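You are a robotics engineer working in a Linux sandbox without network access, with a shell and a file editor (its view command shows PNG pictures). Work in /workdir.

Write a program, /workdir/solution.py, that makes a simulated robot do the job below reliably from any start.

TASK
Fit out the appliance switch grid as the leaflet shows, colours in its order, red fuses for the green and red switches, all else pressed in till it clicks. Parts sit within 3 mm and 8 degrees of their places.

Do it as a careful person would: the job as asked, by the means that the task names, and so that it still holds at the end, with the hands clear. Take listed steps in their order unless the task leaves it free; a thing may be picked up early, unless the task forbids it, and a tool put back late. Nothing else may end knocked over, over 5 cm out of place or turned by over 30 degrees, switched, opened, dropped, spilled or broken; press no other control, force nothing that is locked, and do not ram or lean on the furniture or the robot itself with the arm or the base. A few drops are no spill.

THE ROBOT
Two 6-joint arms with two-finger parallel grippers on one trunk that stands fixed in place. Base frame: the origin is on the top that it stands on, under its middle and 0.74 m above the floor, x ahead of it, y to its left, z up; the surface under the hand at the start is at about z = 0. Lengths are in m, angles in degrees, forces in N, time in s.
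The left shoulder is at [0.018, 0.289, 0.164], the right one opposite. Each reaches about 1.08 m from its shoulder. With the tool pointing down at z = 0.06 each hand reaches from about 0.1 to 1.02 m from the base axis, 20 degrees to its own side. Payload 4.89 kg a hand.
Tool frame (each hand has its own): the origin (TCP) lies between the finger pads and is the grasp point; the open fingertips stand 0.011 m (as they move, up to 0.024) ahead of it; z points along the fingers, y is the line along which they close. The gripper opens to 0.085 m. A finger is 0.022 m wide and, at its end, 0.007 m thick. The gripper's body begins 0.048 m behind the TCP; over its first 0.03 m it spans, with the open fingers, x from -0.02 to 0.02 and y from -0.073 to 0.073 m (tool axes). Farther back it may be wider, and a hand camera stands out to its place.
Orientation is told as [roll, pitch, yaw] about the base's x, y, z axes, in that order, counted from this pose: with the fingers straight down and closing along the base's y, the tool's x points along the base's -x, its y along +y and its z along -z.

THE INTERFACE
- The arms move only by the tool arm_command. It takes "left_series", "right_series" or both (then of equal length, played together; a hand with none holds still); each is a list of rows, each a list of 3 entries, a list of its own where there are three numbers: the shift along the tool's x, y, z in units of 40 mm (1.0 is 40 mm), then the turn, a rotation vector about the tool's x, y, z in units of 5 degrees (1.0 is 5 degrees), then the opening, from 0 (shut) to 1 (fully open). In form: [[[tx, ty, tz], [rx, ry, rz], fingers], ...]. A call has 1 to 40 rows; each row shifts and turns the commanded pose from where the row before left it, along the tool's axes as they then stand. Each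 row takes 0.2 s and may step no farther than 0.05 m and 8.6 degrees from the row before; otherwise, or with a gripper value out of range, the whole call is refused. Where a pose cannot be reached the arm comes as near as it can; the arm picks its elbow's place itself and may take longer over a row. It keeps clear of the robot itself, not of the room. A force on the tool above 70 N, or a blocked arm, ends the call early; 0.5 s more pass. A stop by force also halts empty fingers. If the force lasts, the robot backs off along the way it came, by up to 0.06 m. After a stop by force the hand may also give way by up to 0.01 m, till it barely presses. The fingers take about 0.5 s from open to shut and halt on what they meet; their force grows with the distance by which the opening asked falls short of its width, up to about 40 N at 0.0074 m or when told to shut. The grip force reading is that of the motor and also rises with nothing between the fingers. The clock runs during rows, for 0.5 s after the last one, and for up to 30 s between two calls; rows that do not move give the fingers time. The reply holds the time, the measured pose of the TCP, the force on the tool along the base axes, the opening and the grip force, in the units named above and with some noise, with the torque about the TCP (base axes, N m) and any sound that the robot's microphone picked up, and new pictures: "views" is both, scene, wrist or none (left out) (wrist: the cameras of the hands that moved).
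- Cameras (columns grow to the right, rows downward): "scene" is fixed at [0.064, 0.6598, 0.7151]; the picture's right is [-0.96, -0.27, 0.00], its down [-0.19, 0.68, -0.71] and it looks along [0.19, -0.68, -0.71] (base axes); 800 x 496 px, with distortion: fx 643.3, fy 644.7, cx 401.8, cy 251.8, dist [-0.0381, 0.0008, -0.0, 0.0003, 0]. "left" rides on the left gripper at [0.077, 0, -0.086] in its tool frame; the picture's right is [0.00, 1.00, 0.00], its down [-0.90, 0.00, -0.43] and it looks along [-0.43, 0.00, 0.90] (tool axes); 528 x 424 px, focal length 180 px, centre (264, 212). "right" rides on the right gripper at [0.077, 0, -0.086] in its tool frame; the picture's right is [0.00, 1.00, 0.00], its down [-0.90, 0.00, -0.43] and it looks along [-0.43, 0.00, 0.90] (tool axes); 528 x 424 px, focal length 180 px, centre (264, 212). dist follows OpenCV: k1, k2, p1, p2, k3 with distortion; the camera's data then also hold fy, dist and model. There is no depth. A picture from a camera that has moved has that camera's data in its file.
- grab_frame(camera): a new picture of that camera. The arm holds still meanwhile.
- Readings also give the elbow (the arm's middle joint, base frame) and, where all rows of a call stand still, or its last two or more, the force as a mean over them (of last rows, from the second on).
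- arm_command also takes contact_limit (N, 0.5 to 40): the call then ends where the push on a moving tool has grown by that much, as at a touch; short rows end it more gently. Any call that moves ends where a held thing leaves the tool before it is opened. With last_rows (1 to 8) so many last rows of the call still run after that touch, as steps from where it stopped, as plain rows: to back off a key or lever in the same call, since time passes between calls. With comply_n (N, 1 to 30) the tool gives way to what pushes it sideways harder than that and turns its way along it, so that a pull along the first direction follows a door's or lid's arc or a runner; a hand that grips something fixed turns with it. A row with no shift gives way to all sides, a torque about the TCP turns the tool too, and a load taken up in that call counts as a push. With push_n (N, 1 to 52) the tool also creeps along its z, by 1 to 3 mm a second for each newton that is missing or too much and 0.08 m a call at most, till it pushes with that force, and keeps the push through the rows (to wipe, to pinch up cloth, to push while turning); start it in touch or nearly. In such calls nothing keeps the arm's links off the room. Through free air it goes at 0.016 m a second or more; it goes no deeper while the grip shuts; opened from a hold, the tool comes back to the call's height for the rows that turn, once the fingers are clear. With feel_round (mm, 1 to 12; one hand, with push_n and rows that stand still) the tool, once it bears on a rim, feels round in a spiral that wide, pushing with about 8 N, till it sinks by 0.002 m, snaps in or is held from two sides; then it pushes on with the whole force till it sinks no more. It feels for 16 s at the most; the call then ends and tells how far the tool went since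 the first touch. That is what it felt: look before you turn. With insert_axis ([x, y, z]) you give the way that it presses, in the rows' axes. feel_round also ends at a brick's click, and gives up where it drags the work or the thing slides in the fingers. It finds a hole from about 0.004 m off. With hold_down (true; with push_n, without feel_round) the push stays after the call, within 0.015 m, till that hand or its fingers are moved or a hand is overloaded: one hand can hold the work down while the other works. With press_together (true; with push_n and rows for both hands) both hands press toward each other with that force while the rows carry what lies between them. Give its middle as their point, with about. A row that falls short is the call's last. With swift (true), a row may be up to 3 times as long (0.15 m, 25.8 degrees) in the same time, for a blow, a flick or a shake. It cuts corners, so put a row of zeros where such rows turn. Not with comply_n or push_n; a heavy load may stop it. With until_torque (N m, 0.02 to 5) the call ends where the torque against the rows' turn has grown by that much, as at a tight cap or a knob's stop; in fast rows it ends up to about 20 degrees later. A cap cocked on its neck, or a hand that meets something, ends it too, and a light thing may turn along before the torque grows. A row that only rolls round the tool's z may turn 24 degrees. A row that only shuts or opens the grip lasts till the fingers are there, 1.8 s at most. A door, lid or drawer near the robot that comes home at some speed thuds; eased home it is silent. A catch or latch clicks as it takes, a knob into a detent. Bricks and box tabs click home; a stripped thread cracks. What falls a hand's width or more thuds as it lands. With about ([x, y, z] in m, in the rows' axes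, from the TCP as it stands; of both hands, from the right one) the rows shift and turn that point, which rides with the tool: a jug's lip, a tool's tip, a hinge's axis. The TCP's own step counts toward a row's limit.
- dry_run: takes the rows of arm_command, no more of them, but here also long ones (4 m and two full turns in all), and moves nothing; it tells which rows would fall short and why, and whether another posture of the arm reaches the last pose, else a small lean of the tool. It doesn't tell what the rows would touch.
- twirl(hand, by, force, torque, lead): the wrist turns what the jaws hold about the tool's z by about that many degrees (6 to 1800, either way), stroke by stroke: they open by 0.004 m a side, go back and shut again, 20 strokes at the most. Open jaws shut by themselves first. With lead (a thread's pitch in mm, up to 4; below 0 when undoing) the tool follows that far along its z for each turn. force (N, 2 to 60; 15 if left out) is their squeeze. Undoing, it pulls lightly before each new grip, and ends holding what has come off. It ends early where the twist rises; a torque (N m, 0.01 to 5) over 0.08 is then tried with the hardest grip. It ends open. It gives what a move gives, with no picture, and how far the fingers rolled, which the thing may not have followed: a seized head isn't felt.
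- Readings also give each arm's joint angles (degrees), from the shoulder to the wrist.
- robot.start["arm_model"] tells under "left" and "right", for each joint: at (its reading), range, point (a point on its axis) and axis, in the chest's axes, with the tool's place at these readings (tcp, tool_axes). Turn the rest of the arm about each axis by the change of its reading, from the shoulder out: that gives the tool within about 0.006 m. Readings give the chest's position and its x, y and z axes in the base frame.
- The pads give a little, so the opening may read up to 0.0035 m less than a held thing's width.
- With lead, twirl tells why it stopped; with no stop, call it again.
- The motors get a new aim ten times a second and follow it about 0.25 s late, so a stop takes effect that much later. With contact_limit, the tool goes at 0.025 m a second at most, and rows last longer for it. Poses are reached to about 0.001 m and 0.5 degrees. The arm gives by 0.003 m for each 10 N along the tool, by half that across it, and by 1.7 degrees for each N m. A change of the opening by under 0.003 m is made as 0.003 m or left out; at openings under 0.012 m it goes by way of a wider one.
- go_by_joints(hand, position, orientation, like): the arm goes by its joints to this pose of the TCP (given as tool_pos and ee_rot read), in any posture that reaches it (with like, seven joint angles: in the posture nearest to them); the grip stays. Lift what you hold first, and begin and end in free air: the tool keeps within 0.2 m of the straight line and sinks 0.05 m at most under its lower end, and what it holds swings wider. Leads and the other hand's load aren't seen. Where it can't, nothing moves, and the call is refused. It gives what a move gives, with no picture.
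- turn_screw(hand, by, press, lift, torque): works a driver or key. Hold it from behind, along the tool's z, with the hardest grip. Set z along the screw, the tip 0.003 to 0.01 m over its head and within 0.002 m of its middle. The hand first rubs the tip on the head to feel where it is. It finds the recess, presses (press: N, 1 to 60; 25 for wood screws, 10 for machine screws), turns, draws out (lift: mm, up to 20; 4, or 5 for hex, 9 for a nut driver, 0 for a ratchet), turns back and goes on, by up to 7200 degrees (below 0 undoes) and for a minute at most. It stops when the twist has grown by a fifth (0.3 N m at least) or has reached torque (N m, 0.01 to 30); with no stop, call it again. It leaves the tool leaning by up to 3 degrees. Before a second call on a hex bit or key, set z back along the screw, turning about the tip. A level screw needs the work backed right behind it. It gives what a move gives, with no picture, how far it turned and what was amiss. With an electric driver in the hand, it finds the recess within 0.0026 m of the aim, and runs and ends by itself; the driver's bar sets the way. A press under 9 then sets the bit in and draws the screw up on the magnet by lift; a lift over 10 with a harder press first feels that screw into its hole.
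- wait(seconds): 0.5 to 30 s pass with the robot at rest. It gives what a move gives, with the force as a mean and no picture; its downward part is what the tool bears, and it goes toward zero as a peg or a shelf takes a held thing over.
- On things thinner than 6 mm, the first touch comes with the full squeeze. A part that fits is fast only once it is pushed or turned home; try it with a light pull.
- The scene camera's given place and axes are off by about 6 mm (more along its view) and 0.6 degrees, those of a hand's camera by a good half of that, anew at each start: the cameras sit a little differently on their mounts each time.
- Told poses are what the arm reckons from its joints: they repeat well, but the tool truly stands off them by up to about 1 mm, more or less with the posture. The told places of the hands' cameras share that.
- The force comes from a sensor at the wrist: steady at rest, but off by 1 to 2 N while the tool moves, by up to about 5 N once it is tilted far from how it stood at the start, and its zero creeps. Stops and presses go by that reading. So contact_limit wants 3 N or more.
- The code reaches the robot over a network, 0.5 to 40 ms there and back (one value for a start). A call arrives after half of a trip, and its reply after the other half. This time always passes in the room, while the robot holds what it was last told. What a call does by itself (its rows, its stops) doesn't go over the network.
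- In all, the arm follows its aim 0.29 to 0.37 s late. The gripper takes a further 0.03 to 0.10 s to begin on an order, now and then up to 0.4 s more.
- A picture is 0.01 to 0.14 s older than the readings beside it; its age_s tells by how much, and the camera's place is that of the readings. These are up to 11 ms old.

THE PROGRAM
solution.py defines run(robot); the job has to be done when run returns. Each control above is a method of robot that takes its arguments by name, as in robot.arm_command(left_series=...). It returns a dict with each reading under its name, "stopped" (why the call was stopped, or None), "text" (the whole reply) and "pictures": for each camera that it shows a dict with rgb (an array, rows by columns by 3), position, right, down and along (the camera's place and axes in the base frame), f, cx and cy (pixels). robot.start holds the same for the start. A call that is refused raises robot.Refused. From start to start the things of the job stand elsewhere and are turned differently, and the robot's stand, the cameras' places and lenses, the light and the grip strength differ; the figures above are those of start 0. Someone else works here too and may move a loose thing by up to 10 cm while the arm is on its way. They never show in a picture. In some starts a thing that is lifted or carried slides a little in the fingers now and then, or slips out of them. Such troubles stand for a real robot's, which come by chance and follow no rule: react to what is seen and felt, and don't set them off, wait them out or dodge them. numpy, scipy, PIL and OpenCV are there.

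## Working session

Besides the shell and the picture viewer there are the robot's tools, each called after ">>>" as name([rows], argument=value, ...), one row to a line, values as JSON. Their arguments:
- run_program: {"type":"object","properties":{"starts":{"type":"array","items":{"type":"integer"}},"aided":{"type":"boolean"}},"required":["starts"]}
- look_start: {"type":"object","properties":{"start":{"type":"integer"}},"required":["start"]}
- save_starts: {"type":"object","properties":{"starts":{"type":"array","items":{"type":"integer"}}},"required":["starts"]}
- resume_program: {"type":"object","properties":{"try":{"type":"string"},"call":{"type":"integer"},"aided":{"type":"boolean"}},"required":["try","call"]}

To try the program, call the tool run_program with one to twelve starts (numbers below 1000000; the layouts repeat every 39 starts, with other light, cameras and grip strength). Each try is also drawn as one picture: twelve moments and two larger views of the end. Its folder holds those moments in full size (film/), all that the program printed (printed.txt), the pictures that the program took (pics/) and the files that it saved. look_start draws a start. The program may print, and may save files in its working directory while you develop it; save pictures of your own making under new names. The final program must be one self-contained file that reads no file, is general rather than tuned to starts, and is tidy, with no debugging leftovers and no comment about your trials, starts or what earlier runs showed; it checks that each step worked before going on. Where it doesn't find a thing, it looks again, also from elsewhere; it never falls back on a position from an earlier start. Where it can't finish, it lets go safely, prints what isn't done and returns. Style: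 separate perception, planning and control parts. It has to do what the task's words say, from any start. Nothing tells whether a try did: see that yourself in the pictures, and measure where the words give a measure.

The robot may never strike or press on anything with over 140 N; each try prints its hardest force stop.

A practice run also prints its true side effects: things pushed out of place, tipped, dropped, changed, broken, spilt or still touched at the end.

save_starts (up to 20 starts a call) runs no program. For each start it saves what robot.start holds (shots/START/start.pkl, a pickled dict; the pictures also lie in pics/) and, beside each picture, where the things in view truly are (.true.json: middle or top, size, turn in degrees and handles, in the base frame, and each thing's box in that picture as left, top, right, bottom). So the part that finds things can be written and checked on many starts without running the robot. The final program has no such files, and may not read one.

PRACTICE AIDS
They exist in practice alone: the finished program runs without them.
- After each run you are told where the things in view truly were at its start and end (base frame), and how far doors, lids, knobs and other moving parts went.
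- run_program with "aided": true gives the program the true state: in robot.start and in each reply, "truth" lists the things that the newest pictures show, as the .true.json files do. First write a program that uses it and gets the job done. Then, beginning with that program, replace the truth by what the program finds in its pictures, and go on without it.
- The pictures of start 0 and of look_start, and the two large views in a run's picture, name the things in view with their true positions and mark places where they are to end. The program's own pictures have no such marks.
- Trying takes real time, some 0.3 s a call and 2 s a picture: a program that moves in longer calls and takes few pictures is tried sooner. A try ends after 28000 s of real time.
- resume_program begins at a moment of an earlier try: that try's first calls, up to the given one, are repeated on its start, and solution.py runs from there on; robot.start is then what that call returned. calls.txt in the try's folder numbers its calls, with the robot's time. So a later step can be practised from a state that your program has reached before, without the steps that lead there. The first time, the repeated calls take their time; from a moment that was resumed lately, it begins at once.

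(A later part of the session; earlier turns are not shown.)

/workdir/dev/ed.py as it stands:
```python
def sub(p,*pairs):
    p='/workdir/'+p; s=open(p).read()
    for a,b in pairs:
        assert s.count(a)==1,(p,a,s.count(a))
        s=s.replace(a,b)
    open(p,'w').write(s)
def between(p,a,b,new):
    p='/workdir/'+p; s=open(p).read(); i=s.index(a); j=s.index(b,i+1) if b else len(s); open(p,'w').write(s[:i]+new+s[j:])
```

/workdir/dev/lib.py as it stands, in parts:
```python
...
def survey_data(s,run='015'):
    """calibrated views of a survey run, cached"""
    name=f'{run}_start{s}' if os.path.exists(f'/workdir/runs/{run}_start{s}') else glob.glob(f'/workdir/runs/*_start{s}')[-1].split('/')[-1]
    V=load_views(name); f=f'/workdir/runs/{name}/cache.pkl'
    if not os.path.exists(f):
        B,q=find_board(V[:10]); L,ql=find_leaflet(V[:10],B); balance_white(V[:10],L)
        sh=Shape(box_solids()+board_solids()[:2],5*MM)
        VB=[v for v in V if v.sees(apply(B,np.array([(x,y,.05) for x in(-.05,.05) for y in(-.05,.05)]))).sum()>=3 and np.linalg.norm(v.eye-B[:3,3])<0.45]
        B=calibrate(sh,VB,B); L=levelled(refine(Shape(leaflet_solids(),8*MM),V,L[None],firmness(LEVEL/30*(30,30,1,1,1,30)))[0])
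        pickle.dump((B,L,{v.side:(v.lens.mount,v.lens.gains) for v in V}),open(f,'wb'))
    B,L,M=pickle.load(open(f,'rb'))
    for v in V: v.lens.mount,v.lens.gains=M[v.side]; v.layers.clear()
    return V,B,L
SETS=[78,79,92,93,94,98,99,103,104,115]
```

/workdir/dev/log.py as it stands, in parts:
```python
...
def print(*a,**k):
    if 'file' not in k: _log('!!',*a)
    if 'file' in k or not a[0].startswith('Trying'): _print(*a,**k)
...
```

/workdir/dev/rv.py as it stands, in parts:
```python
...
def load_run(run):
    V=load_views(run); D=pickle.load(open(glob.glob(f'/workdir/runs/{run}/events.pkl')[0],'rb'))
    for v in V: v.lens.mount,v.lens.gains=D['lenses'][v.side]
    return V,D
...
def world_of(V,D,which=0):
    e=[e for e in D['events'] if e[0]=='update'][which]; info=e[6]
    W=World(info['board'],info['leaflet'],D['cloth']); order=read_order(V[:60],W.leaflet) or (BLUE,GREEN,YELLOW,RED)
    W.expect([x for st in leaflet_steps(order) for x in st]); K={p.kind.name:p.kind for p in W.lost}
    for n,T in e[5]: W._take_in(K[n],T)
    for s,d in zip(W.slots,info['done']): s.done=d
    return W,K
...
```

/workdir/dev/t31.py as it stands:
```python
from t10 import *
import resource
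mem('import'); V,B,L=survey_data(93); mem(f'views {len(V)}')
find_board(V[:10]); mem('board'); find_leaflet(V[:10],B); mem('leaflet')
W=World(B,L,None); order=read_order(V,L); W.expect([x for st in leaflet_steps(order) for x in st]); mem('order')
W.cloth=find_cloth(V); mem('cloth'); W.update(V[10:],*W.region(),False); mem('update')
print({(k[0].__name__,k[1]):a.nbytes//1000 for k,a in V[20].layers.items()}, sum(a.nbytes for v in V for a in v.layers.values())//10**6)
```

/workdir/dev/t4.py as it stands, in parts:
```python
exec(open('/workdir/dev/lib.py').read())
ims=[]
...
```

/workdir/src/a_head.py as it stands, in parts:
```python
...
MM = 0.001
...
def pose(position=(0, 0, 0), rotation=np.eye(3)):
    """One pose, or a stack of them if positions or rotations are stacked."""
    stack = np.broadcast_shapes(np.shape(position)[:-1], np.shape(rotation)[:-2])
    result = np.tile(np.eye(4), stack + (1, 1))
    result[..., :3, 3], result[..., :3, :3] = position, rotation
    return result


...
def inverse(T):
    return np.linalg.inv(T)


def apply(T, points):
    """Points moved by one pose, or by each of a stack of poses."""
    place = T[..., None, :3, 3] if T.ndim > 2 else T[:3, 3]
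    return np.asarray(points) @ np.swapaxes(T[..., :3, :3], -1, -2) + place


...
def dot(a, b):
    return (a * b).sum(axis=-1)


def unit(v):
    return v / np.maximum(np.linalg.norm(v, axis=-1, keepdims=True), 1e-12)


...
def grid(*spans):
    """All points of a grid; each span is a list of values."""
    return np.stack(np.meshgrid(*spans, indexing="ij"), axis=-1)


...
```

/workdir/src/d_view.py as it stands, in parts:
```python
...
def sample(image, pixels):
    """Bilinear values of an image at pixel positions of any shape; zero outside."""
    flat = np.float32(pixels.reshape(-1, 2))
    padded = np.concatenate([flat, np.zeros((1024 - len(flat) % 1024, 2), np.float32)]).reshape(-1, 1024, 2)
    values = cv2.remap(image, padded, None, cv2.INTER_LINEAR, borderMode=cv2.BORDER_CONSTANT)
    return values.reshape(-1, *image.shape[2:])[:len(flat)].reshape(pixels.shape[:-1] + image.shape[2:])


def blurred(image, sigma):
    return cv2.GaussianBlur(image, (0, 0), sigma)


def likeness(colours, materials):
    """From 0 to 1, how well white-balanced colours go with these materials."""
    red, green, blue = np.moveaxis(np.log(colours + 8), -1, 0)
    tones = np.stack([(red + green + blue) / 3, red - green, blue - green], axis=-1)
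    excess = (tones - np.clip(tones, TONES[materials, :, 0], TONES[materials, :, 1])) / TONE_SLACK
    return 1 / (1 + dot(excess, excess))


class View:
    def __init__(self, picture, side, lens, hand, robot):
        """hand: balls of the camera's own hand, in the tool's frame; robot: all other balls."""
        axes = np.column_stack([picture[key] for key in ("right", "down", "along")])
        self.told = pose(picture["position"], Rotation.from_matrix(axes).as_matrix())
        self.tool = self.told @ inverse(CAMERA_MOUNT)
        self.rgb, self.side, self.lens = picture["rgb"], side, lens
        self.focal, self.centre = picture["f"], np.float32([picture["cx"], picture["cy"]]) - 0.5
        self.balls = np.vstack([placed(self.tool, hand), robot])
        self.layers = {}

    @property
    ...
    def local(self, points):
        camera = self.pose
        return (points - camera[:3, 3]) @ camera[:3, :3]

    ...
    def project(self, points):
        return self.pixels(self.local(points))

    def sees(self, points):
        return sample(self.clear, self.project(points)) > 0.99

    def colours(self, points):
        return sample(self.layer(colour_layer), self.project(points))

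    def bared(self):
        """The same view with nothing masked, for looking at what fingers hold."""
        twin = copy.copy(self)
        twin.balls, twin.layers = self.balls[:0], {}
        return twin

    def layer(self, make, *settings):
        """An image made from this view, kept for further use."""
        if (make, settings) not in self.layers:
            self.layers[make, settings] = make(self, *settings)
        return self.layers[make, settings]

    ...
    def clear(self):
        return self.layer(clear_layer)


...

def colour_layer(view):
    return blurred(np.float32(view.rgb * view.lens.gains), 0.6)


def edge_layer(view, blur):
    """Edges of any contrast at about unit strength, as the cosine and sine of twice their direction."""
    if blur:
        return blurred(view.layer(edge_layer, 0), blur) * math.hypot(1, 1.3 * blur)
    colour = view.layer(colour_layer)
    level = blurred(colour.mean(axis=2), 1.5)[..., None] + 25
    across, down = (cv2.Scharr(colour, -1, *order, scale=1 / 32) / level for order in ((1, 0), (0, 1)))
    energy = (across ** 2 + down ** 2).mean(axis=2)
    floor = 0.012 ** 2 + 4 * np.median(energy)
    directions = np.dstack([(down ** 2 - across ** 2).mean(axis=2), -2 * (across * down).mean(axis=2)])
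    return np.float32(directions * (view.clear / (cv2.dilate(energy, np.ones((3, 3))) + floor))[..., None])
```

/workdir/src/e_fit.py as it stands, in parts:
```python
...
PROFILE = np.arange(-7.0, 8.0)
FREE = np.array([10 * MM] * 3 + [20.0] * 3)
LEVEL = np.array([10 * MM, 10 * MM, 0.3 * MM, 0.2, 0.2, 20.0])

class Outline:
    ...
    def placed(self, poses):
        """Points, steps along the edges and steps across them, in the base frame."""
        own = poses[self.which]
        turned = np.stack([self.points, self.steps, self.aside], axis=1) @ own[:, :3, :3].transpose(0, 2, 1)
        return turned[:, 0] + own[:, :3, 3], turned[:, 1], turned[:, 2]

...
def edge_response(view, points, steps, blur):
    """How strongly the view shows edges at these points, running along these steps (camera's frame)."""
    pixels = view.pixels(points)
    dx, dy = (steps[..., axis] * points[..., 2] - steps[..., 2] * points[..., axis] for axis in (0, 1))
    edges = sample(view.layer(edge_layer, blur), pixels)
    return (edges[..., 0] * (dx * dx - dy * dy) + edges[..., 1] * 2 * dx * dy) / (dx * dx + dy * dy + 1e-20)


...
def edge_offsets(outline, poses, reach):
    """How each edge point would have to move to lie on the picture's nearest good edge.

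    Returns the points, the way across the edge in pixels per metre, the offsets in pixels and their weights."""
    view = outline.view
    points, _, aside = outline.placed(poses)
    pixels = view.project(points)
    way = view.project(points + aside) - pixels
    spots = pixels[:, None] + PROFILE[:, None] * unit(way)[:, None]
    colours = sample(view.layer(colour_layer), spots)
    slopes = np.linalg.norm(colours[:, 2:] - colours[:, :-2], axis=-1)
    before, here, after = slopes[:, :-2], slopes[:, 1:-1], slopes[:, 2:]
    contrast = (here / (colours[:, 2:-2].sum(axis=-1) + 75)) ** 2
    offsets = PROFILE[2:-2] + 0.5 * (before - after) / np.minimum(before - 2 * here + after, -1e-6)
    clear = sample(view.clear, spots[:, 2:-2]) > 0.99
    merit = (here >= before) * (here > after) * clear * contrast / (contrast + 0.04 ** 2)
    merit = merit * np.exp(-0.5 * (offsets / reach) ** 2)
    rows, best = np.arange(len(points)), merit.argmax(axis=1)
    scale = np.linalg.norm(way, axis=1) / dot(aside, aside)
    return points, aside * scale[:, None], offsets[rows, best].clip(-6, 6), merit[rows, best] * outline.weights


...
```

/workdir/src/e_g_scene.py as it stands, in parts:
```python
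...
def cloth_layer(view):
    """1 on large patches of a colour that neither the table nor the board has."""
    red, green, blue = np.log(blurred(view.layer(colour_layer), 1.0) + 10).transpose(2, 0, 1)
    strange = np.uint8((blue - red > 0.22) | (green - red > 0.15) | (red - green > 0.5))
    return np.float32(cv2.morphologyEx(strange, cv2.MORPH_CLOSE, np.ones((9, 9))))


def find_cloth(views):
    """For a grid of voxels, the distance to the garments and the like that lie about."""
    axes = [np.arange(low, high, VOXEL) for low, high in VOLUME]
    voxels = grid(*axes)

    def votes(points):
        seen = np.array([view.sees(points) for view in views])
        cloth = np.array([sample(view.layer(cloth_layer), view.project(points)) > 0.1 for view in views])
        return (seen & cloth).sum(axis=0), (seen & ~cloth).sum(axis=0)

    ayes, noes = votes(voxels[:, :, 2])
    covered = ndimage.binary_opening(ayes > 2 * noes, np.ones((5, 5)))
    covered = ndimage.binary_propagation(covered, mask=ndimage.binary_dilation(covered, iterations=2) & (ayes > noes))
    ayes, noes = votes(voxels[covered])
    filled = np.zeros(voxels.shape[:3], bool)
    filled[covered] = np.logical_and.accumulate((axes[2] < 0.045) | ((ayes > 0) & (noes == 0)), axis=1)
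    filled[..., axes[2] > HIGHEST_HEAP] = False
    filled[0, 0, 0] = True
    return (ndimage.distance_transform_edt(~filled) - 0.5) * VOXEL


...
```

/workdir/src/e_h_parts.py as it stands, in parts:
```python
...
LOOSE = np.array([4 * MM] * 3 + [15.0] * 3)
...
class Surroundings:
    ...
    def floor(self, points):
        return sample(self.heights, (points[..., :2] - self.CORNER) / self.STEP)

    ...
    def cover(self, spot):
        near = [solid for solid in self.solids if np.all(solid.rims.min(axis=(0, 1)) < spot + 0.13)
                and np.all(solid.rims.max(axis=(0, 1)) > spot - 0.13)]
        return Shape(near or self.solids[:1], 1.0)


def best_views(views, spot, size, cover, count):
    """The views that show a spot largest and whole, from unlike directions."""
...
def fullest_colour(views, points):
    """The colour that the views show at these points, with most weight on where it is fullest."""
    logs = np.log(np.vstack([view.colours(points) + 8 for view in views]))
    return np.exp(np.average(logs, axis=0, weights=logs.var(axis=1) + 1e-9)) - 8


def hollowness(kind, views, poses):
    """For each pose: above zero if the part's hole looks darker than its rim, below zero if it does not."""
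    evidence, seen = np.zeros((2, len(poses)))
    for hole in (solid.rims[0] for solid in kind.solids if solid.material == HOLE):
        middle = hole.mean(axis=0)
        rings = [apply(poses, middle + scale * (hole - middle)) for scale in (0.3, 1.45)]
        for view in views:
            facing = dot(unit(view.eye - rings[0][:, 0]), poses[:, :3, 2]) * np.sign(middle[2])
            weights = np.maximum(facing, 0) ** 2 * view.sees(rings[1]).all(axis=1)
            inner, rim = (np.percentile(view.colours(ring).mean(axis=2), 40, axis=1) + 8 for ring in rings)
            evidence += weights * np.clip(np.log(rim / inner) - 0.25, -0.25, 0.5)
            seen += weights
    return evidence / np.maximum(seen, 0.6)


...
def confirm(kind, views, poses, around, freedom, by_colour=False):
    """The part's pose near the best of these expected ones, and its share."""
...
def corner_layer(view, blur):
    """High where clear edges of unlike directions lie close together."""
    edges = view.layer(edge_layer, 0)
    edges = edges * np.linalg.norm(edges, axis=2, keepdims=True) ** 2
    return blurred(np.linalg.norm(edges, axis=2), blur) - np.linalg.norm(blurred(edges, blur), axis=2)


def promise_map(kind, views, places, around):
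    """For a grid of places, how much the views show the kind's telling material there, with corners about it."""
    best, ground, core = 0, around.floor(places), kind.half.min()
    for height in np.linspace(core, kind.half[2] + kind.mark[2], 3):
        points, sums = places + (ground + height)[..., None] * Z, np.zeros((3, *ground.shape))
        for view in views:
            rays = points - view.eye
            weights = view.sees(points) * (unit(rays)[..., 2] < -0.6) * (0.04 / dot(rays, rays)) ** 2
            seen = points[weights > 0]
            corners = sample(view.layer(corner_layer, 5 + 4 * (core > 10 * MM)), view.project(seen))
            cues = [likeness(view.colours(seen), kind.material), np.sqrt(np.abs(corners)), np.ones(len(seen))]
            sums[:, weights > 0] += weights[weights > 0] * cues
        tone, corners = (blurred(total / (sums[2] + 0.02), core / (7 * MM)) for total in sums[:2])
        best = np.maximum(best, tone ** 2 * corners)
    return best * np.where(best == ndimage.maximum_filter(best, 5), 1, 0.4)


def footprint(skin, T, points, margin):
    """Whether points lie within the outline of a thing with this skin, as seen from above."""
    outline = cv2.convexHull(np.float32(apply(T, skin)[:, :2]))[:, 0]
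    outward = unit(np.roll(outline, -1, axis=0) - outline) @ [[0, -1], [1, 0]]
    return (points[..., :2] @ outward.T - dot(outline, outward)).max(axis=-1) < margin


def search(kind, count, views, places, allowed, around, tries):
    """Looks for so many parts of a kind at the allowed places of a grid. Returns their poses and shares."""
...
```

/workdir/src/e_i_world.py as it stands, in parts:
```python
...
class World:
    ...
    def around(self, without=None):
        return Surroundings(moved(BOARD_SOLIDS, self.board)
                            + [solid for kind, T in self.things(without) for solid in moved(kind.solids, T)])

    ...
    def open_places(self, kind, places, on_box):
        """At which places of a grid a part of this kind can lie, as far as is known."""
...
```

```bash
cd /workdir && grep -h -A6 'PRESS' runs/020_start12[12]/log.txt | grep -E 'push|pressed|feel' | cut -c1-150 | head -50
```

```text
[327 652s 1441r p99]   feel left -0.1 -1.2 0.8 -0.4 0.1 0.1 F -0 -0 3
[330 657s 1454r p99]   push 50  went -0.2 -0.2 -1.4 0.2 -0.1 0.0 F -1 -2 5 z 83.8 83.9
[332 660s 1458r p100]   pressed True
[353 703s 1517r p105]   feel left -0.1 -0.0 0.6 0.0 0.1 -0.0 F -0 1 3
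[356 708s 1532r p105]   push 50  went -0.4 0.0 -1.6 0.1 -0.1 -0.0 F -0 -1 -0 z 83.4 83.8
[358 711s 1535r p106]   pressed True
[407 827s 1631r p123]   feel left 0.0 0.2 0.6 -0.3 0.2 -0.0 F -0 0 2
[410 833s 1645r p123]   push 50  went 0.5 -0.2 -1.2 0.1 -0.2 0.0 F 0 -0 -0 z 83.8 83.9
[412 836s 1648r p124]   pressed True
[433 884s 1717r p129]   feel left 0.4 -0.5 0.7 0.1 -0.2 0.0 F -0 1 3
[436 890s 1733r p129]   push 50  went 0.9 0.3 -0.9 -0.1 0.1 0.0 F 0 1 3 z 84.2 84.1
[438 893s 1736r p130]   pressed True
```

```bash
cd /workdir && sed -n 43,52p runs/020_start122/log.txt | cut -c1-170; echo; sed -n 106,114p runs/020_start120/log.txt | cut -c1-170; echo; sed -n 419,428p runs/020_start120/log.txt | cut -c1-170; echo; sed -n 146,158p runs/020_start124/log.txt | cut -c1-170; echo;  sed -n 78,88p runs/020_start124/log.txt | cut -c1-170; echo; sed -n 143,176p runs/020_start123/log.txt | cut -c1-170
```

```text
[158 292s 861r p60]   confirm green switch 0.64 d -0.1 0.0 0.4 0.1 -0.9 -0.0
[158 292s 863r p60] PICK yellow switch right at 206.6 312.7 19.1 66.0 -0.5 -0.3 w 32.0 open 46.0 merit 21 tilt 6
[163 306s 875r p61]   confirm yellow switch 0.65 d 0.1 -0.1 -0.0 -0.1 0.1 0.1
[165 311s 879r p61]   feel left -0.2 0.1 -0.3 0.1 0.0 -0.3 F -0 0 -0
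[166 312s 882r p61]   shut 32.0 F 1 -0 0
[167 315s 885r p62]   fit_held yellow switch 0.55 d -0.1 -0.6 0.6 -0.0 0.1 -0.0
[167 315s 885r p62] HANDOVER from right
[167 315s 885r p62] !! Trying again: the other hand cannot take the yellow switch
[167 315s 885r p62] PUTDOWN right
[170 326s 898r p62]    text: stopped in row 22 (right hand): touch

[249 510s 1102r p78]   confirm fuse holder 0.54 d 0.1 0.1 0.1 -0.7 0.1 -0.0
[249 510s 1107r p78] PICK fuse holder right at 162.1 97.5 13.7 -42.0 97.7 -102.7 w 32.0 open 46.0 merit 39 tilt 3
[252 521s 1116r p79]   confirm fuse holder 0.44 d -0.3 0.2 0.0 -0.0 -0.1 0.3
[254 526s 1120r p79]   feel left 0.2 -0.2 0.8 -0.1 -0.1 0.2 F -0 0 0
[255 528s 1122r p79]   shut 32.0 F -0 0 1
[256 531s 1125r p80]   fit_held fuse holder 0.54 d 0.5 0.6 0.3 -0.0 0.0 0.1
[256 531s 1125r p80] HANDOVER from right
[256 531s 1128r p80] !! Trying again: there is no free way
[256 531s 1128r p80] PUTDOWN right

[981 2324s 4490r p334]   confirm fuse cap 0.31 d 0.1 0.1 -0.7 -0.1 -0.2 -0.0
[981 2324s 4632r p334] PICK fuse cap right at 520.3 -60.4 8.0 23.1 -87.5 17.3 w 15.8 open 29.8 merit 5 tilt 4
[984 2358s 4652r p335]   confirm fuse cap 0.52 d 0.0 -0.3 0.0 -0.0 -0.0 -0.6
[986 2363s 4656r p335]   feel left 0.3 -0.4 0.3 0.1 -0.3 -0.0 F 0 1 2
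[987 2365s 4657r p335]   shut 15.5 F -0 0 2
[988 2367s 4661r p336]   fit_held fuse cap 0.42 d -1.0 -0.1 1.0 0.0 4.2 0.0
[988 2367s 4661r p336] HANDOVER from right
[988 2367s 4661r p336] !! Trying again: the other hand cannot take the fuse cap
[988 2367s 4661r p336] PUTDOWN right
[991 2376s 4674r p336]    text: stopped in row 22 (right hand): touch

[339 698s 1407r p107]    text: heard: snap
[340 699s 1412r p107]   push 45  went 0.3 0.4 -12.7 -0.4 0.1 0.0 F 2 4 2 z 75.4 75.4
[342 702s 1418r p108]   clicked True
[342 702s 1419r p108]   board d 0.1 0.1 -0.2 0.0 0.1 -0.0
[342 702s 1419r p108]   confirm fuse holder 0.46 d 0.1 0.1 0.3 0.2 0.2 0.0
[342 702s 1419r p108] PICK fuse holder left at 321.5 263.2 19.9 -10.3 87.7 -152.5 w 32.0 open 46.0 merit 22 tilt 4
[347 715s 1432r p109]   confirm fuse holder 0.66 d -0.5 0.5 -0.0 0.7 -0.2 -1.9
[349 720s 1470r p109]   feel left 0.6 -0.6 -0.7 -0.1 0.1 0.0 F 0 0 -0
[350 721s 1498r p109]   shut 32.9 F -0 0 2
[351 723s 1542r p110]   fit_held fuse holder 0.69 d -1.1 0.5 2.1 0.2 -2.3 -0.0
[351 723s 1542r p110] HANDOVER from left
[351 723s 1542r p110] !! Trying again: the other hand cannot take the fuse holder
[351 723s 1542r p110] PUTDOWN left

[208 397s 989r p72]   clicked True
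[208 397s 989r p72]   board d -0.1 -0.2 -0.3 0.0 0.1 -0.0
[208 397s 989r p72]   confirm red switch 0.35 d 0.1 0.1 0.2 -0.0 0.1 0.0
[208 397s 992r p72] PICK fuse holder left at 478.1 154.1 17.5 -53.6 -51.4 76.0 w 32.0 open 46.0 merit 39 tilt 22
[213 412s 1006r p73]   confirm fuse holder 0.58 d 0.7 0.1 -0.0 0.0 0.0 0.4
[215 417s 1011r p73]   feel left 0.5 0.1 -0.1 0.2 -0.1 -0.0 F 0 -0 -0
[216 418s 1012r p73]   shut 0.0 F 0 -1 -0
[218 421s 1015r p73] !! Trying again: the fingers did not get the fuse holder
[226 438s 1031r p76]   board d -0.0 -0.1 0.6 0.0 0.3 0.1
[250 485s 1086r p87] update 11 views [0.35 0.02] [0.61 0.28] 13s lost [] new [('fuse holder', '511.0 101.0 12.8 -63.0 -72.7 75.8')]
[250 485s 1094r p87] PICK fuse holder right at 511.0 101.0 12.8 -63.0 -72.7 75.8 w 32.0 open 46.0 merit 39 tilt 3

[289 560s 1255r p90]   confirm fuse holder 0.69 d 0.1 0.0 -0.2 -0.1 0.2 -0.1
[289 560s 1257r p90] PICK fuse holder left at 104.4 263.2 12.7 47.3 88.6 96.2 w 32.0 open 52.0 merit 30 tilt 23
[292 568s 1264r p91]   confirm fuse holder 0.39 d 0.2 0.4 -0.0 0.1 0.1 -0.3
[294 573s 1268r p91]   feel left -0.2 0.0 0.1 0.0 0.2 0.1 F 0 1 2
[295 575s 1270r p91]   shut 33.6 F -0 1 2
[297 578s 1273r p91] !! Trying again: the fingers did not get the fuse holder
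[305 595s 1291r p94]   board d -0.7 -1.0 0.1 -0.1 0.1 0.0
[327 634s 1337r p104] update 10 views [0.03 0.13] [0.23 0.39] 6s lost [] new [('fuse holder', '103.8 263.9 13.4 -77.9 42.4 -45.9')]
[327 634s 1340r p104] PICK fuse holder left at 103.8 263.9 13.4 -77.9 42.4 -45.9 w 32.0 open 52.0 merit 30 tilt 23
[330 651s 1355r p105]   confirm fuse holder 0.48 d 0.7 0.2 -0.0 0.1 0.2 0.1
[332 656s 1360r p105]   feel left 0.3 0.0 -0.1 -0.3 0.0 0.2 F -0 0 2
[333 658s 1363r p105]   shut 33.6 F -0 1 2
[335 661s 1366r p105] !! Trying again: the fingers did not get the fuse holder
[343 677s 1384r p108]   board d -0.1 -0.1 0.4 0.0 0.2 0.0
[365 716s 1440r p118] update 10 views [0.03 0.13] [0.23 0.39] 13s lost [] new [('fuse holder', '103.5 264.2 13.3 48.4 88.9 95.6')]
[365 716s 1447r p118] PICK fuse holder left at 103.5 264.2 13.3 48.4 88.9 95.6 w 32.0 open 52.0 merit 22 tilt 22
[368 739s 1466r p119]   confirm fuse holder 0.45 d 0.5 0.4 -0.0 0.1 0.0 0.5
[370 744s 1471r p119]   feel left 0.4 0.1 -0.2 -0.2 0.1 -0.1 F -0 1 1
[371 746s 1473r p119]   shut 33.6 F -0 1 1
[373 749s 1476r p119] !! Trying again: the fingers did not get the fuse holder
[381 766s 1496r p122]   board d 0.2 0.1 0.0 -0.0 0.1 -0.1
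[441 883s 1662r p151] update 29 views [ 0.05 -0.33] [0.5  0.45] 39s lost ['fuse holder'] new []
[527 1092s 1928r p193] update 42 views [ 0.03 -0.48] [0.58 0.6 ] 37s lost [] new [('fuse holder', '146.1 20.8 46.5 124.7 124.6 3.7')]
[527 1092s 1929r p193] PICK fuse holder right at 146.1 20.8 46.5 124.7 124.6 3.7 w 32.0 open 46.0 merit 39 tilt 4
[530 1130s 1954r p194]   confirm fuse holder 0.18 d -1.8 0.9 -0.0 0.0 0.2 -1.4
[532 1135s 1958r p194]   feel left -0.2 -1.0 -0.4 -0.3 0.1 -0.0 F 1 1 1
[533 1137s 1960r p194]   shut 0.0 F 1 0 1
[535 1140s 1963r p194] !! Trying again: the fingers did not get the fuse holder
[541 1150s 1975r p197]   board d -0.2 -0.0 0.3 -0.0 0.2 -0.0
[601 1270s 2126r p226] update 29 views [ 0.05 -0.33] [0.5  0.45] 38s lost [] new [('fuse holder', '103.5 265.1 13.5 -78.7 42.9 -44.7')]
[601 1270s 2135r p226] PICK fuse holder left at 103.5 265.1 13.5 -78.7 42.9 -44.7 w 32.0 open 52.0 merit 22 tilt 22
[604 1307s 2163r p227]   confirm fuse holder 0.47 d -0.1 -0.5 -0.1 0.1 -0.0 0.2
[606 1312s 2167r p227]   feel left 0.2 -0.3 0.5 0.1 -0.2 -0.0 F -1 0 1
[607 1314s 2170r p227]   shut 33.2 F -1 2 5
```

```bash
cd /workdir && cp -r src src_bak_020 && grep -n "layer\b\|layers\|\.clear\b\|_layer" src/*.py | grep -v "^src/d_view" | cut -c1-170; cd dev; python - <<'E'
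from ed import *
sub('src/d_view.py',
("""        self.balls = np.vstack([placed(self.tool, hand), robot])
        self.layers = {}
""","""        self.clear = self._unhidden(np.vstack([placed(self.tool, hand), robot]))

    def _unhidden(self, balls):
        \"\"\"1 where these balls do not hide the scene.\"\"\"
        height, width = self.rgb.shape[:2]
        flat = (np.mgrid[0.5:width:2, 0.5:height:2].T - self.centre) / self.focal
        rays = np.float32(unit(np.dstack([flat, np.ones(flat.shape[:2])])))
        centres, radii = self.local(balls[:, :3]), balls[:, 3]
        ahead = (centres[:, 2] > -radii / 2) & (np.linalg.norm(centres, axis=1) > radii)
        cones = centres[ahead] / np.sqrt(dot(centres, centres)[ahead] - radii[ahead] ** 2)[:, None]
        shown = np.uint8([(row @ np.float32(cones.T)).max(axis=-1, initial=0) < 1 for row in rays])
        mask = cv2.resize(shown, (width, height), interpolation=cv2.INTER_NEAREST)
        return cv2.erode(mask, np.ones((7, 7)), borderType=cv2.BORDER_CONSTANT, borderValue=0)
"""),
("sample(self.clear, self.project(points)) > 0.99","sample(self.clear, self.project(points)) > 0"),
("sample(self.layer(colour_layer), self.project(points))","sample(colour_layer(self), self.project(points))"),
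("""        twin.balls, twin.layers = self.balls[:0], {}
""","""        twin.clear = self._unhidden(np.zeros((0, 4)))
"""))
between('src/d_view.py','\n    def layer(self','def colour_layer','\n\n@functools.lru_cache(maxsize=20)\n')
sub('src/d_view.py',("def edge_layer","@functools.lru_cache(maxsize=30)\ndef edge_layer"),
("view.layer(edge_layer, 0)","edge_layer(view, 0)"),("view.layer(colour_layer)","colour_layer(view)"))
sub('src/e_fit.py',("view.layer(edge_layer, blur)","edge_layer(view, blur)"),("view.layer(colour_layer)","colour_layer(view)"),
("spots[:, 2:-2]) > 0.99","spots[:, 2:-2])"),("FREE = np.array([10 * MM] * 3 + [20.0] * 3)\n",""))
sub('src/e_g_scene.py',("""    for view in views:
        view.layers.clear()
""","""    colour_layer.cache_clear()
    edge_layer.cache_clear()
"""),("view.layer(colour_layer), 1.0","colour_layer(view), 1.0"),
("return np.float32(cv2.morphologyEx(strange, cv2.MORPH_CLOSE, np.ones((9, 9))))","return cv2.morphologyEx(strange, cv2.MORPH_CLOSE, np.ones((9, 9)))"),
("    voxels = grid(*axes)\n","    voxels, layers = grid(*axes), [cloth_layer(view) for view in views]\n"),
("sample(view.layer(cloth_layer), view.project(points)) > 0.1 for view in views","sample(layer, view.project(points)) > 0 for view, layer in zip(views, layers)"))
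between('src/e_h_parts.py','def promise_map','def footprint','''def promise_map(kind, views, places, around):
    """For a grid of places, how much the views show the kind's telling material there, with corners about it."""
    core = kind.half.min()
    heights = np.linspace(core, kind.half[2] + kind.mark[2], 3)[:, None, None] + around.floor(places)
    points, sums = places + heights[..., None] * Z, np.zeros((3, *heights.shape))
    for view in views:
        rays = points - view.eye
        weights = view.sees(points) * (unit(rays)[..., 2] < -0.6) * (0.04 / dot(rays, rays)) ** 2
        seen = points[weights > 0]
        corners = sample(corner_layer(view, 5 + 4 * (core > 10 * MM)), view.project(seen))
        cues = [likeness(view.colours(seen), kind.material), np.sqrt(np.abs(corners)), np.ones(len(seen))]
        sums[:, weights > 0] += weights[weights > 0] * cues
    tone, corners = (np.array([blurred(level, core / (7 * MM)) for level in total / (sums[2] + 0.02)])
                     for total in sums[:2])
    best = (tone ** 2 * corners).max(axis=0)
    return best * np.where(best == ndimage.maximum_filter(best, 5), 1, 0.4)


''')
sub('src/e_h_parts.py',("view.layer(edge_layer, 0)","edge_layer(view, 0)"))
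sub('dev/lib.py',("; v.layers.clear()\n","\n    colour_layer.cache_clear(); edge_layer.cache_clear()\n"))
sub('dev/t31.py',("print({(k[0]","#print({(k[0]"))
E
tail -42 ../src/d_view.py; time python t31.py
```

```text
src/e_fit.py:53:    edges = sample(view.layer(edge_layer, blur), pixels)
src/e_fit.py:82:    colours = sample(view.layer(colour_layer), spots)
src/e_fit.py:87:    clear = sample(view.clear, spots[:, 2:-2]) > 0.99
src/e_g_scene.py:44:        view.layers.clear()
src/e_g_scene.py:47:def cloth_layer(view):
src/e_g_scene.py:49:    red, green, blue = np.log(blurred(view.layer(colour_layer), 1.0) + 10).transpose(2, 0, 1)
src/e_g_scene.py:61:        cloth = np.array([sample(view.layer(cloth_layer), view.project(points)) > 0.1 for view in views])
src/e_h_parts.py:152:def corner_layer(view, blur):
src/e_h_parts.py:154:    edges = view.layer(edge_layer, 0)
src/e_h_parts.py:168:            corners = sample(view.layer(corner_layer, 5 + 4 * (core > 10 * MM)), view.project(seen))
        return self.pose[:3, 3]

    def local(self, points):
        camera = self.pose
        return (points - camera[:3, 3]) @ camera[:3, :3]

    def pixels(self, local):
        return local[..., :2] / np.maximum(local[..., 2:], 1e-4) * self.focal + self.centre

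    def project(self, points):
        return self.pixels(self.local(points))

    def sees(self, points):
        return sample(self.clear, self.project(points)) > 0

    def colours(self, points):
        return sample(colour_layer(self), self.project(points))

    def bared(self):
        """The same view with nothing masked, for looking at what fingers hold."""
        twin = copy.copy(self)
        twin.clear = self._unhidden(np.zeros((0, 4)))
        return twin


@functools.lru_cache(maxsize=20)
def colour_layer(view):
    return blurred(np.float32(view.rgb * view.lens.gains), 0.6)


@functools.lru_cache(maxsize=30)
def edge_layer(view, blur):
    """Edges of any contrast at about unit strength, as the cosine and sine of twice their direction."""
    if blur:
        return blurred(edge_layer(view, 0), blur) * math.hypot(1, 1.3 * blur)
    colour = colour_layer(view)
    level = blurred(colour.mean(axis=2), 1.5)[..., None] + 25
    across, down = (cv2.Scharr(colour, -1, *order, scale=1 / 32) / level for order in ((1, 0), (0, 1)))
    energy = (across ** 2 + down ** 2).mean(axis=2)
    floor = 0.012 ** 2 + 4 * np.median(energy)
    directions = np.dstack([(down ** 2 - across ** 2).mean(axis=2), -2 * (across * down).mean(axis=2)])
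    return np.float32(directions * (view.clear / (cv2.dilate(energy, np.ones((3, 3))) + floor))[..., None])
import 109 109 MB
views 40 145 145 MB
board 229 229 MB
leaflet 234 234 MB
order 245 245 MB
cloth 296 277 MB
update 349 306 MB
real	0m51.433s
user	0m50.047s
sys	0m0.669s
```

```bash
cd /workdir/dev && cat > t34.py <<'E'
from rv import *
# phantom statistics: search for each kind where none is left to be found
for run in sys.argv[1:]:
    V,D=load_run(run); ups=[e for e in D['events'] if e[0]=='update']
    big=[i for i,e in enumerate(ups) if len(e[2])>25]
    for i in sorted({big[0],big[-1]}):
        e=ups[i]; W,K=world_of(V,D,i); views=[V[k] for k in e[2]]; t=time.time()
        real=[]
        for p in W.loose:
            T,s=confirm(p.kind,views,p.pose[None],W.around(p),LOOSE); real.append(f'{p.kind.name.split()[-1][:3]}{s:.2f}')
        print(run,i,len(views),'real',*real,flush=True)
        places=grid(*(np.arange(a,b,3*MM) for a,b in zip(e[3],e[4])),[0.0])[:,:,0]
        for n in ('red fuse','brown fuse','fuse cap','fuse holder','red switch','yellow switch'):
            k=K[n]; f=search(k,5,views,places,W.open_places(k,places,True),W.around(),10); o=[]
            for T,s in f:
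                bv=best_views(views,T[:3,3],0.7*k.radius,W.around().cover(T[:3,3]),6)
                c=fullest_colour(bv,apply(T,k.mark+np.outer([-2.5,0,2.5],MM*Z)))
                o.append(f"{s:.2f}@{(apply(inverse(W.board),T[:3,3])*1000).round().astype(int)}L{likeness(c,k.material):.2f}")
            if o: print('    ',n,*o,flush=True)
E
(python t34.py 020_start120 020_start121 020_start125 > /tmp/a.txt 2>&1 &  python t34.py 020_start123 020_start122 020_start124 > /tmp/b.txt 2>&1; wait; cat /tmp/a.txt /tmp/b.txt)
```

```text
020_start120 0 32 real pla0.79 pla0.75 fus0.52 fus0.47 fus0.53 fus0.49 str0.48 swi0.49 swi0.44 swi0.46 swi0.44 hol0.49 hol0.45 hol0.45 hol0.43 cap0.57 cap0.61 cap0.54 cap0.46
     brown fuse 0.43@[ 74 -86  15]L0.38 0.34@[ -69 -163   15]L0.65 0.30@[120 -34  19]L0.82
     fuse cap 0.38@[-58 -48  48]L1.00 0.31@[-71 -27  61]L0.38
     fuse holder 0.35@[ 47 -44  35]L0.98
020_start120 8 29 real str0.45 cap0.49 cap0.53 cap0.52 cap0.57 fus0.58
     brown fuse 0.32@[ -54 -106   15]L0.65 0.26@[-68  79  29]L0.90
     fuse cap 0.27@[ 161 -286    2]L0.54
020_start121 0 33 real pla0.54 pla0.58 fus0.49 fus0.42 fus0.46 fus0.32 swi0.42 swi0.41 swi0.45 swi0.36 hol0.35 hol0.42 hol0.32 hol0.32 cap0.60 cap0.55 cap0.47 cap0.40 str0.66
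     brown fuse 0.29@[ -31 -137   24]L0.64 0.27@[ -63 -121   25]L0.46
     fuse cap 0.43@[-59 -44  49]L1.00 0.43@[-64 -27  59]L0.66 0.41@[-56  42  44]L1.00 0.34@[-104  161    3]L1.00 0.33@[ 61 -16  55]L1.00
020_start125 0 32 real pla0.79 pla0.73 fus0.59 fus0.47 fus0.53 fus0.50 swi0.49 swi0.43 swi0.45 swi0.37 hol0.50 hol0.46 hol0.43 hol0.40 cap0.63 cap0.51 cap0.52 cap0.47 str0.68
     brown fuse 0.37@[ -73 -127   20]L0.32 0.34@[ -26 -129   14]L0.46 0.33@[ -62 -173   25]L0.61 0.29@[109  26  25]L0.34
     fuse cap 0.32@[71 34 62]L1.00 0.29@[ 59 -15  54]L1.00
     fuse holder 0.31@[ 46 -43  37]L0.76
020_start123 0 32 real pla0.73 pla0.72 fus0.50 fus0.55 fus0.62 fus0.51 swi0.46 swi0.44 swi0.49 swi0.41 hol0.48 hol0.47 hol0.42 hol0.43 cap0.53 cap0.53 cap0.51 cap0.49 str0.55
     brown fuse 0.35@[ -69 -154   15]L0.49
     fuse cap 0.46@[-57 -20  53]L1.00 0.31@[-58 -47  54]L0.99 0.28@[-82 287   5]L0.30
020_start123 18 29 real cap0.55 cap0.58 cap0.50 cap0.55 str0.55 fus0.47 fus0.53 fus0.29
     brown fuse 0.45@[ -68 -123   23]L0.98 0.41@[109 143  16]L0.37 0.37@[121 129  18]L0.42 0.34@[ 89 -68  14]L0.40 0.32@[ -62 -177   25]L0.47
     fuse cap 0.33@[-105  -48    8]L1.00 0.32@[ 161 -287    2]L0.31
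     fuse holder 0.41@[55 -1 80]L0.78
020_start122 0 35 real pla0.75 pla0.71 fus0.51 fus0.38 fus0.56 fus0.41 swi0.47 swi0.44 swi0.52 swi0.41 hol0.50 hol0.51 hol0.43 hol0.41 cap0.66 cap0.62 cap0.58 cap0.53 str0.55
     brown fuse 0.36@[ -62 -156   22]L0.49 0.34@[ -71 -116   21]L0.34 0.29@[ -51 -107   18]L0.69 0.26@[ -32 -115   14]L0.35
Traceback (most recent call last):
  File "/workdir/dev/t34.py", line 4, in <module>
    V,D=load_run(run); ups=[e for e in D['events'] if e[0]=='update']
        ~~~~~~~~^^^^^
  File "/workdir/dev/rv.py", line 3, in load_run
    V=load_views(run); D=pickle.load(open(glob.glob(f'/workdir/runs/{run}/events.pkl')[0],'rb'))
  File "/workdir/dev/lib.py", line 15, in load_views
    L=pickle.load(open(glob.glob(f'/workdir/runs/{run}/views.pkl')[0],'rb')); lens={s:Lens() for s in SIDES}
                       ~~~~~~~~~~~~~~~~~~~~~~~~~~~~~~~~~~~~~~~~~~~^^^
IndexError: list index out of range
```

```bash
cd /workdir && for f in runs/020_start12[0-4]/log.txt runs/019_start9[23]/log.txt; do grep -A2 'clicked' $f | awk '/clicked/{c=$NF} /confirm/{ $1=$2=$3=$4=""; print c,$0}' | grep -v -E 'True.*(switch|holder)'; done | sort -k3,4 | cut -c1-90; echo; grep -h fit_held runs/020_start12*/log.txt | awk '{a=$(NF)^2+$(NF-1)^2+$(NF-2)^2; if (a>400) print}'
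```

```text
False     confirm brown fuse 0.30 d -0.2 -0.2 3.3 -0.1 -0.1 -0.0
False     confirm brown fuse 0.30 d 0.0 -0.0 0.4 0.1 -0.3 -0.0
False     confirm brown fuse 0.35 d 0.1 -0.0 0.5 0.1 -0.2 0.0
False     confirm brown fuse 0.35 d 0.1 0.0 -0.1 -0.0 -0.2 -0.0
False     confirm brown fuse 0.37 d 0.1 -0.2 3.5 0.0 -0.2 0.0
False     confirm brown fuse 0.47 d -0.0 -0.1 2.1 0.1 -0.1 -0.0
False     confirm brown fuse 0.50 d 0.1 -0.1 1.5 0.2 -0.1 -0.0
False     confirm brown fuse 0.55 d 0.1 -0.1 1.7 0.0 -0.2 -0.0
False     confirm brown fuse 0.59 d -0.0 -0.1 1.3 0.1 -0.4 0.0
False     confirm brown fuse 0.61 d -0.0 -0.1 1.8 0.1 -0.3 0.0
False     confirm brown fuse 0.61 d -0.1 -0.1 1.8 0.1 -0.2 -0.0
False     confirm brown fuse 0.73 d -0.0 -0.0 0.2 0.1 -0.3 0.0
False     confirm cover plate 0.73 d 0.6 0.3 2.3 0.2 -0.9 -0.4
False     confirm cover plate 0.73 d 0.7 -0.2 2.6 0.1 -0.5 0.1
False     confirm cover plate 0.76 d 0.2 -0.3 2.7 -0.2 -0.9 0.3
False     confirm cover plate 0.77 d 0.7 0.3 2.5 0.2 -0.7 0.2
False     confirm cover plate 0.78 d 0.3 0.3 1.9 0.2 -0.6 0.2
False     confirm cover plate 0.79 d 0.2 0.1 1.8 -0.4 0.1 -0.2
False     confirm cover plate 0.79 d 0.3 0.2 2.2 -0.2 -0.2 0.1
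False     confirm cover plate 0.84 d 0.4 -0.2 1.9 0.1 -0.0 0.2
False     confirm cover plate 0.86 d 0.0 -0.3 2.3 0.2 0.1 -0.0
False     confirm cover plate 0.86 d 0.0 0.3 2.1 -0.2 0.0 -0.1
False     confirm cover plate 0.88 d 0.4 0.0 1.2 0.7 -0.1 -0.0
False     confirm cover plate 0.90 d 0.1 -0.4 2.8 0.1 0.2 0.2
True     confirm fuse cap 0.31 d 0.1 0.1 -0.7 -0.1 -0.2 -0.0
True     confirm fuse cap 0.34 d -0.0 -0.0 0.3 0.3 -0.1 0.0
True     confirm fuse cap 0.34 d 0.0 -0.0 2.3 -0.2 -0.0 0.0
True     confirm fuse cap 0.34 d 0.1 -0.0 -0.2 0.2 -0.2 0.0
True     confirm fuse cap 0.35 d 0.1 0.1 -0.9 -0.2 -0.2 0.0
True     confirm fuse cap 0.36 d 0.1 -0.0 -0.6 -0.3 -0.1 0.0
True     confirm fuse cap 0.37 d 0.0 -0.0 -0.1 0.1 -0.3 0.0
True     confirm fuse cap 0.37 d 0.1 0.0 -0.9 -0.1 -0.4 -0.0
True     confirm fuse cap 0.46 d -0.0 -0.1 0.1 0.1 -0.1 0.0
True     confirm fuse cap 0.46 d 0.0 -0.0 2.4 -0.2 -0.0 -0.0
True     confirm fuse cap 0.46 d 0.0 0.0 -0.8 -0.1 -0.2 0.0
True     confirm fuse cap 0.47 d -0.0 -0.0 -0.8 0.1 -0.2 0.0
True     confirm fuse cap 0.48 d -0.1 -0.0 -0.6 -0.1 -0.3 -0.0
True     confirm fuse cap 0.50 d 0.1 -0.1 -0.9 -0.0 -0.3 0.0
True     confirm fuse cap 0.54 d 0.0 -0.0 -0.8 -0.0 -0.2 0.0
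True     confirm fuse cap 0.58 d -0.0 0.0 -0.8 -0.0 -0.2 0.0
True     confirm name strip 0.52 d -0.0 -0.1 0.5 0.4 -0.2 0.1
True     confirm name strip 0.55 d -0.1 0.1 0.3 0.2 -0.4 -0.4
True     confirm name strip 0.58 d -0.2 0.0 0.6 0.4 -0.6 0.1
True     confirm name strip 0.61 d 0.0 0.1 0.1 -0.1 0.0 0.2
False     confirm red fuse 0.09 d 0.1 0.0 -0.1 0.1 -0.3 -0.0
False     confirm red fuse 0.20 d -0.0 0.0 -0.6 0.1 -0.3 -0.0
False     confirm red fuse 0.31 d 0.0 -0.1 2.7 0.1 -0.3 -0.0
False     confirm red fuse 0.33 d -0.0 -0.0 0.3 0.2 -0.1 0.0
False     confirm red fuse 0.35 d 0.0 -0.0 0.7 -0.1 -0.2 0.0
False     confirm red fuse 0.36 d -0.0 0.0 -0.1 -0.1 -0.3 -0.0
False     confirm red fuse 0.39 d 0.1 -0.1 2.2 0.1 -0.2 0.0
False     confirm red fuse 0.40 d 0.0 -0.1 3.0 -0.1 -0.1 -0.0
False     confirm red fuse 0.41 d -0.0 -0.2 3.6 0.0 -0.2 0.0
False     confirm red fuse 0.50 d -0.1 0.0 -0.1 0.0 -0.2 -0.0
False     confirm red fuse 0.55 d -0.0 -0.1 1.7 -0.1 -0.3 -0.0
False     confirm red fuse 0.62 d 0.1 -0.1 0.9 0.1 -0.4 0.0
False     confirm red fuse 0.63 d 0.0 -0.1 2.2 -0.0 -0.3 -0.0
False     confirm red fuse 0.66 d -0.1 -0.1 1.3 0.0 -0.0 -0.0
```

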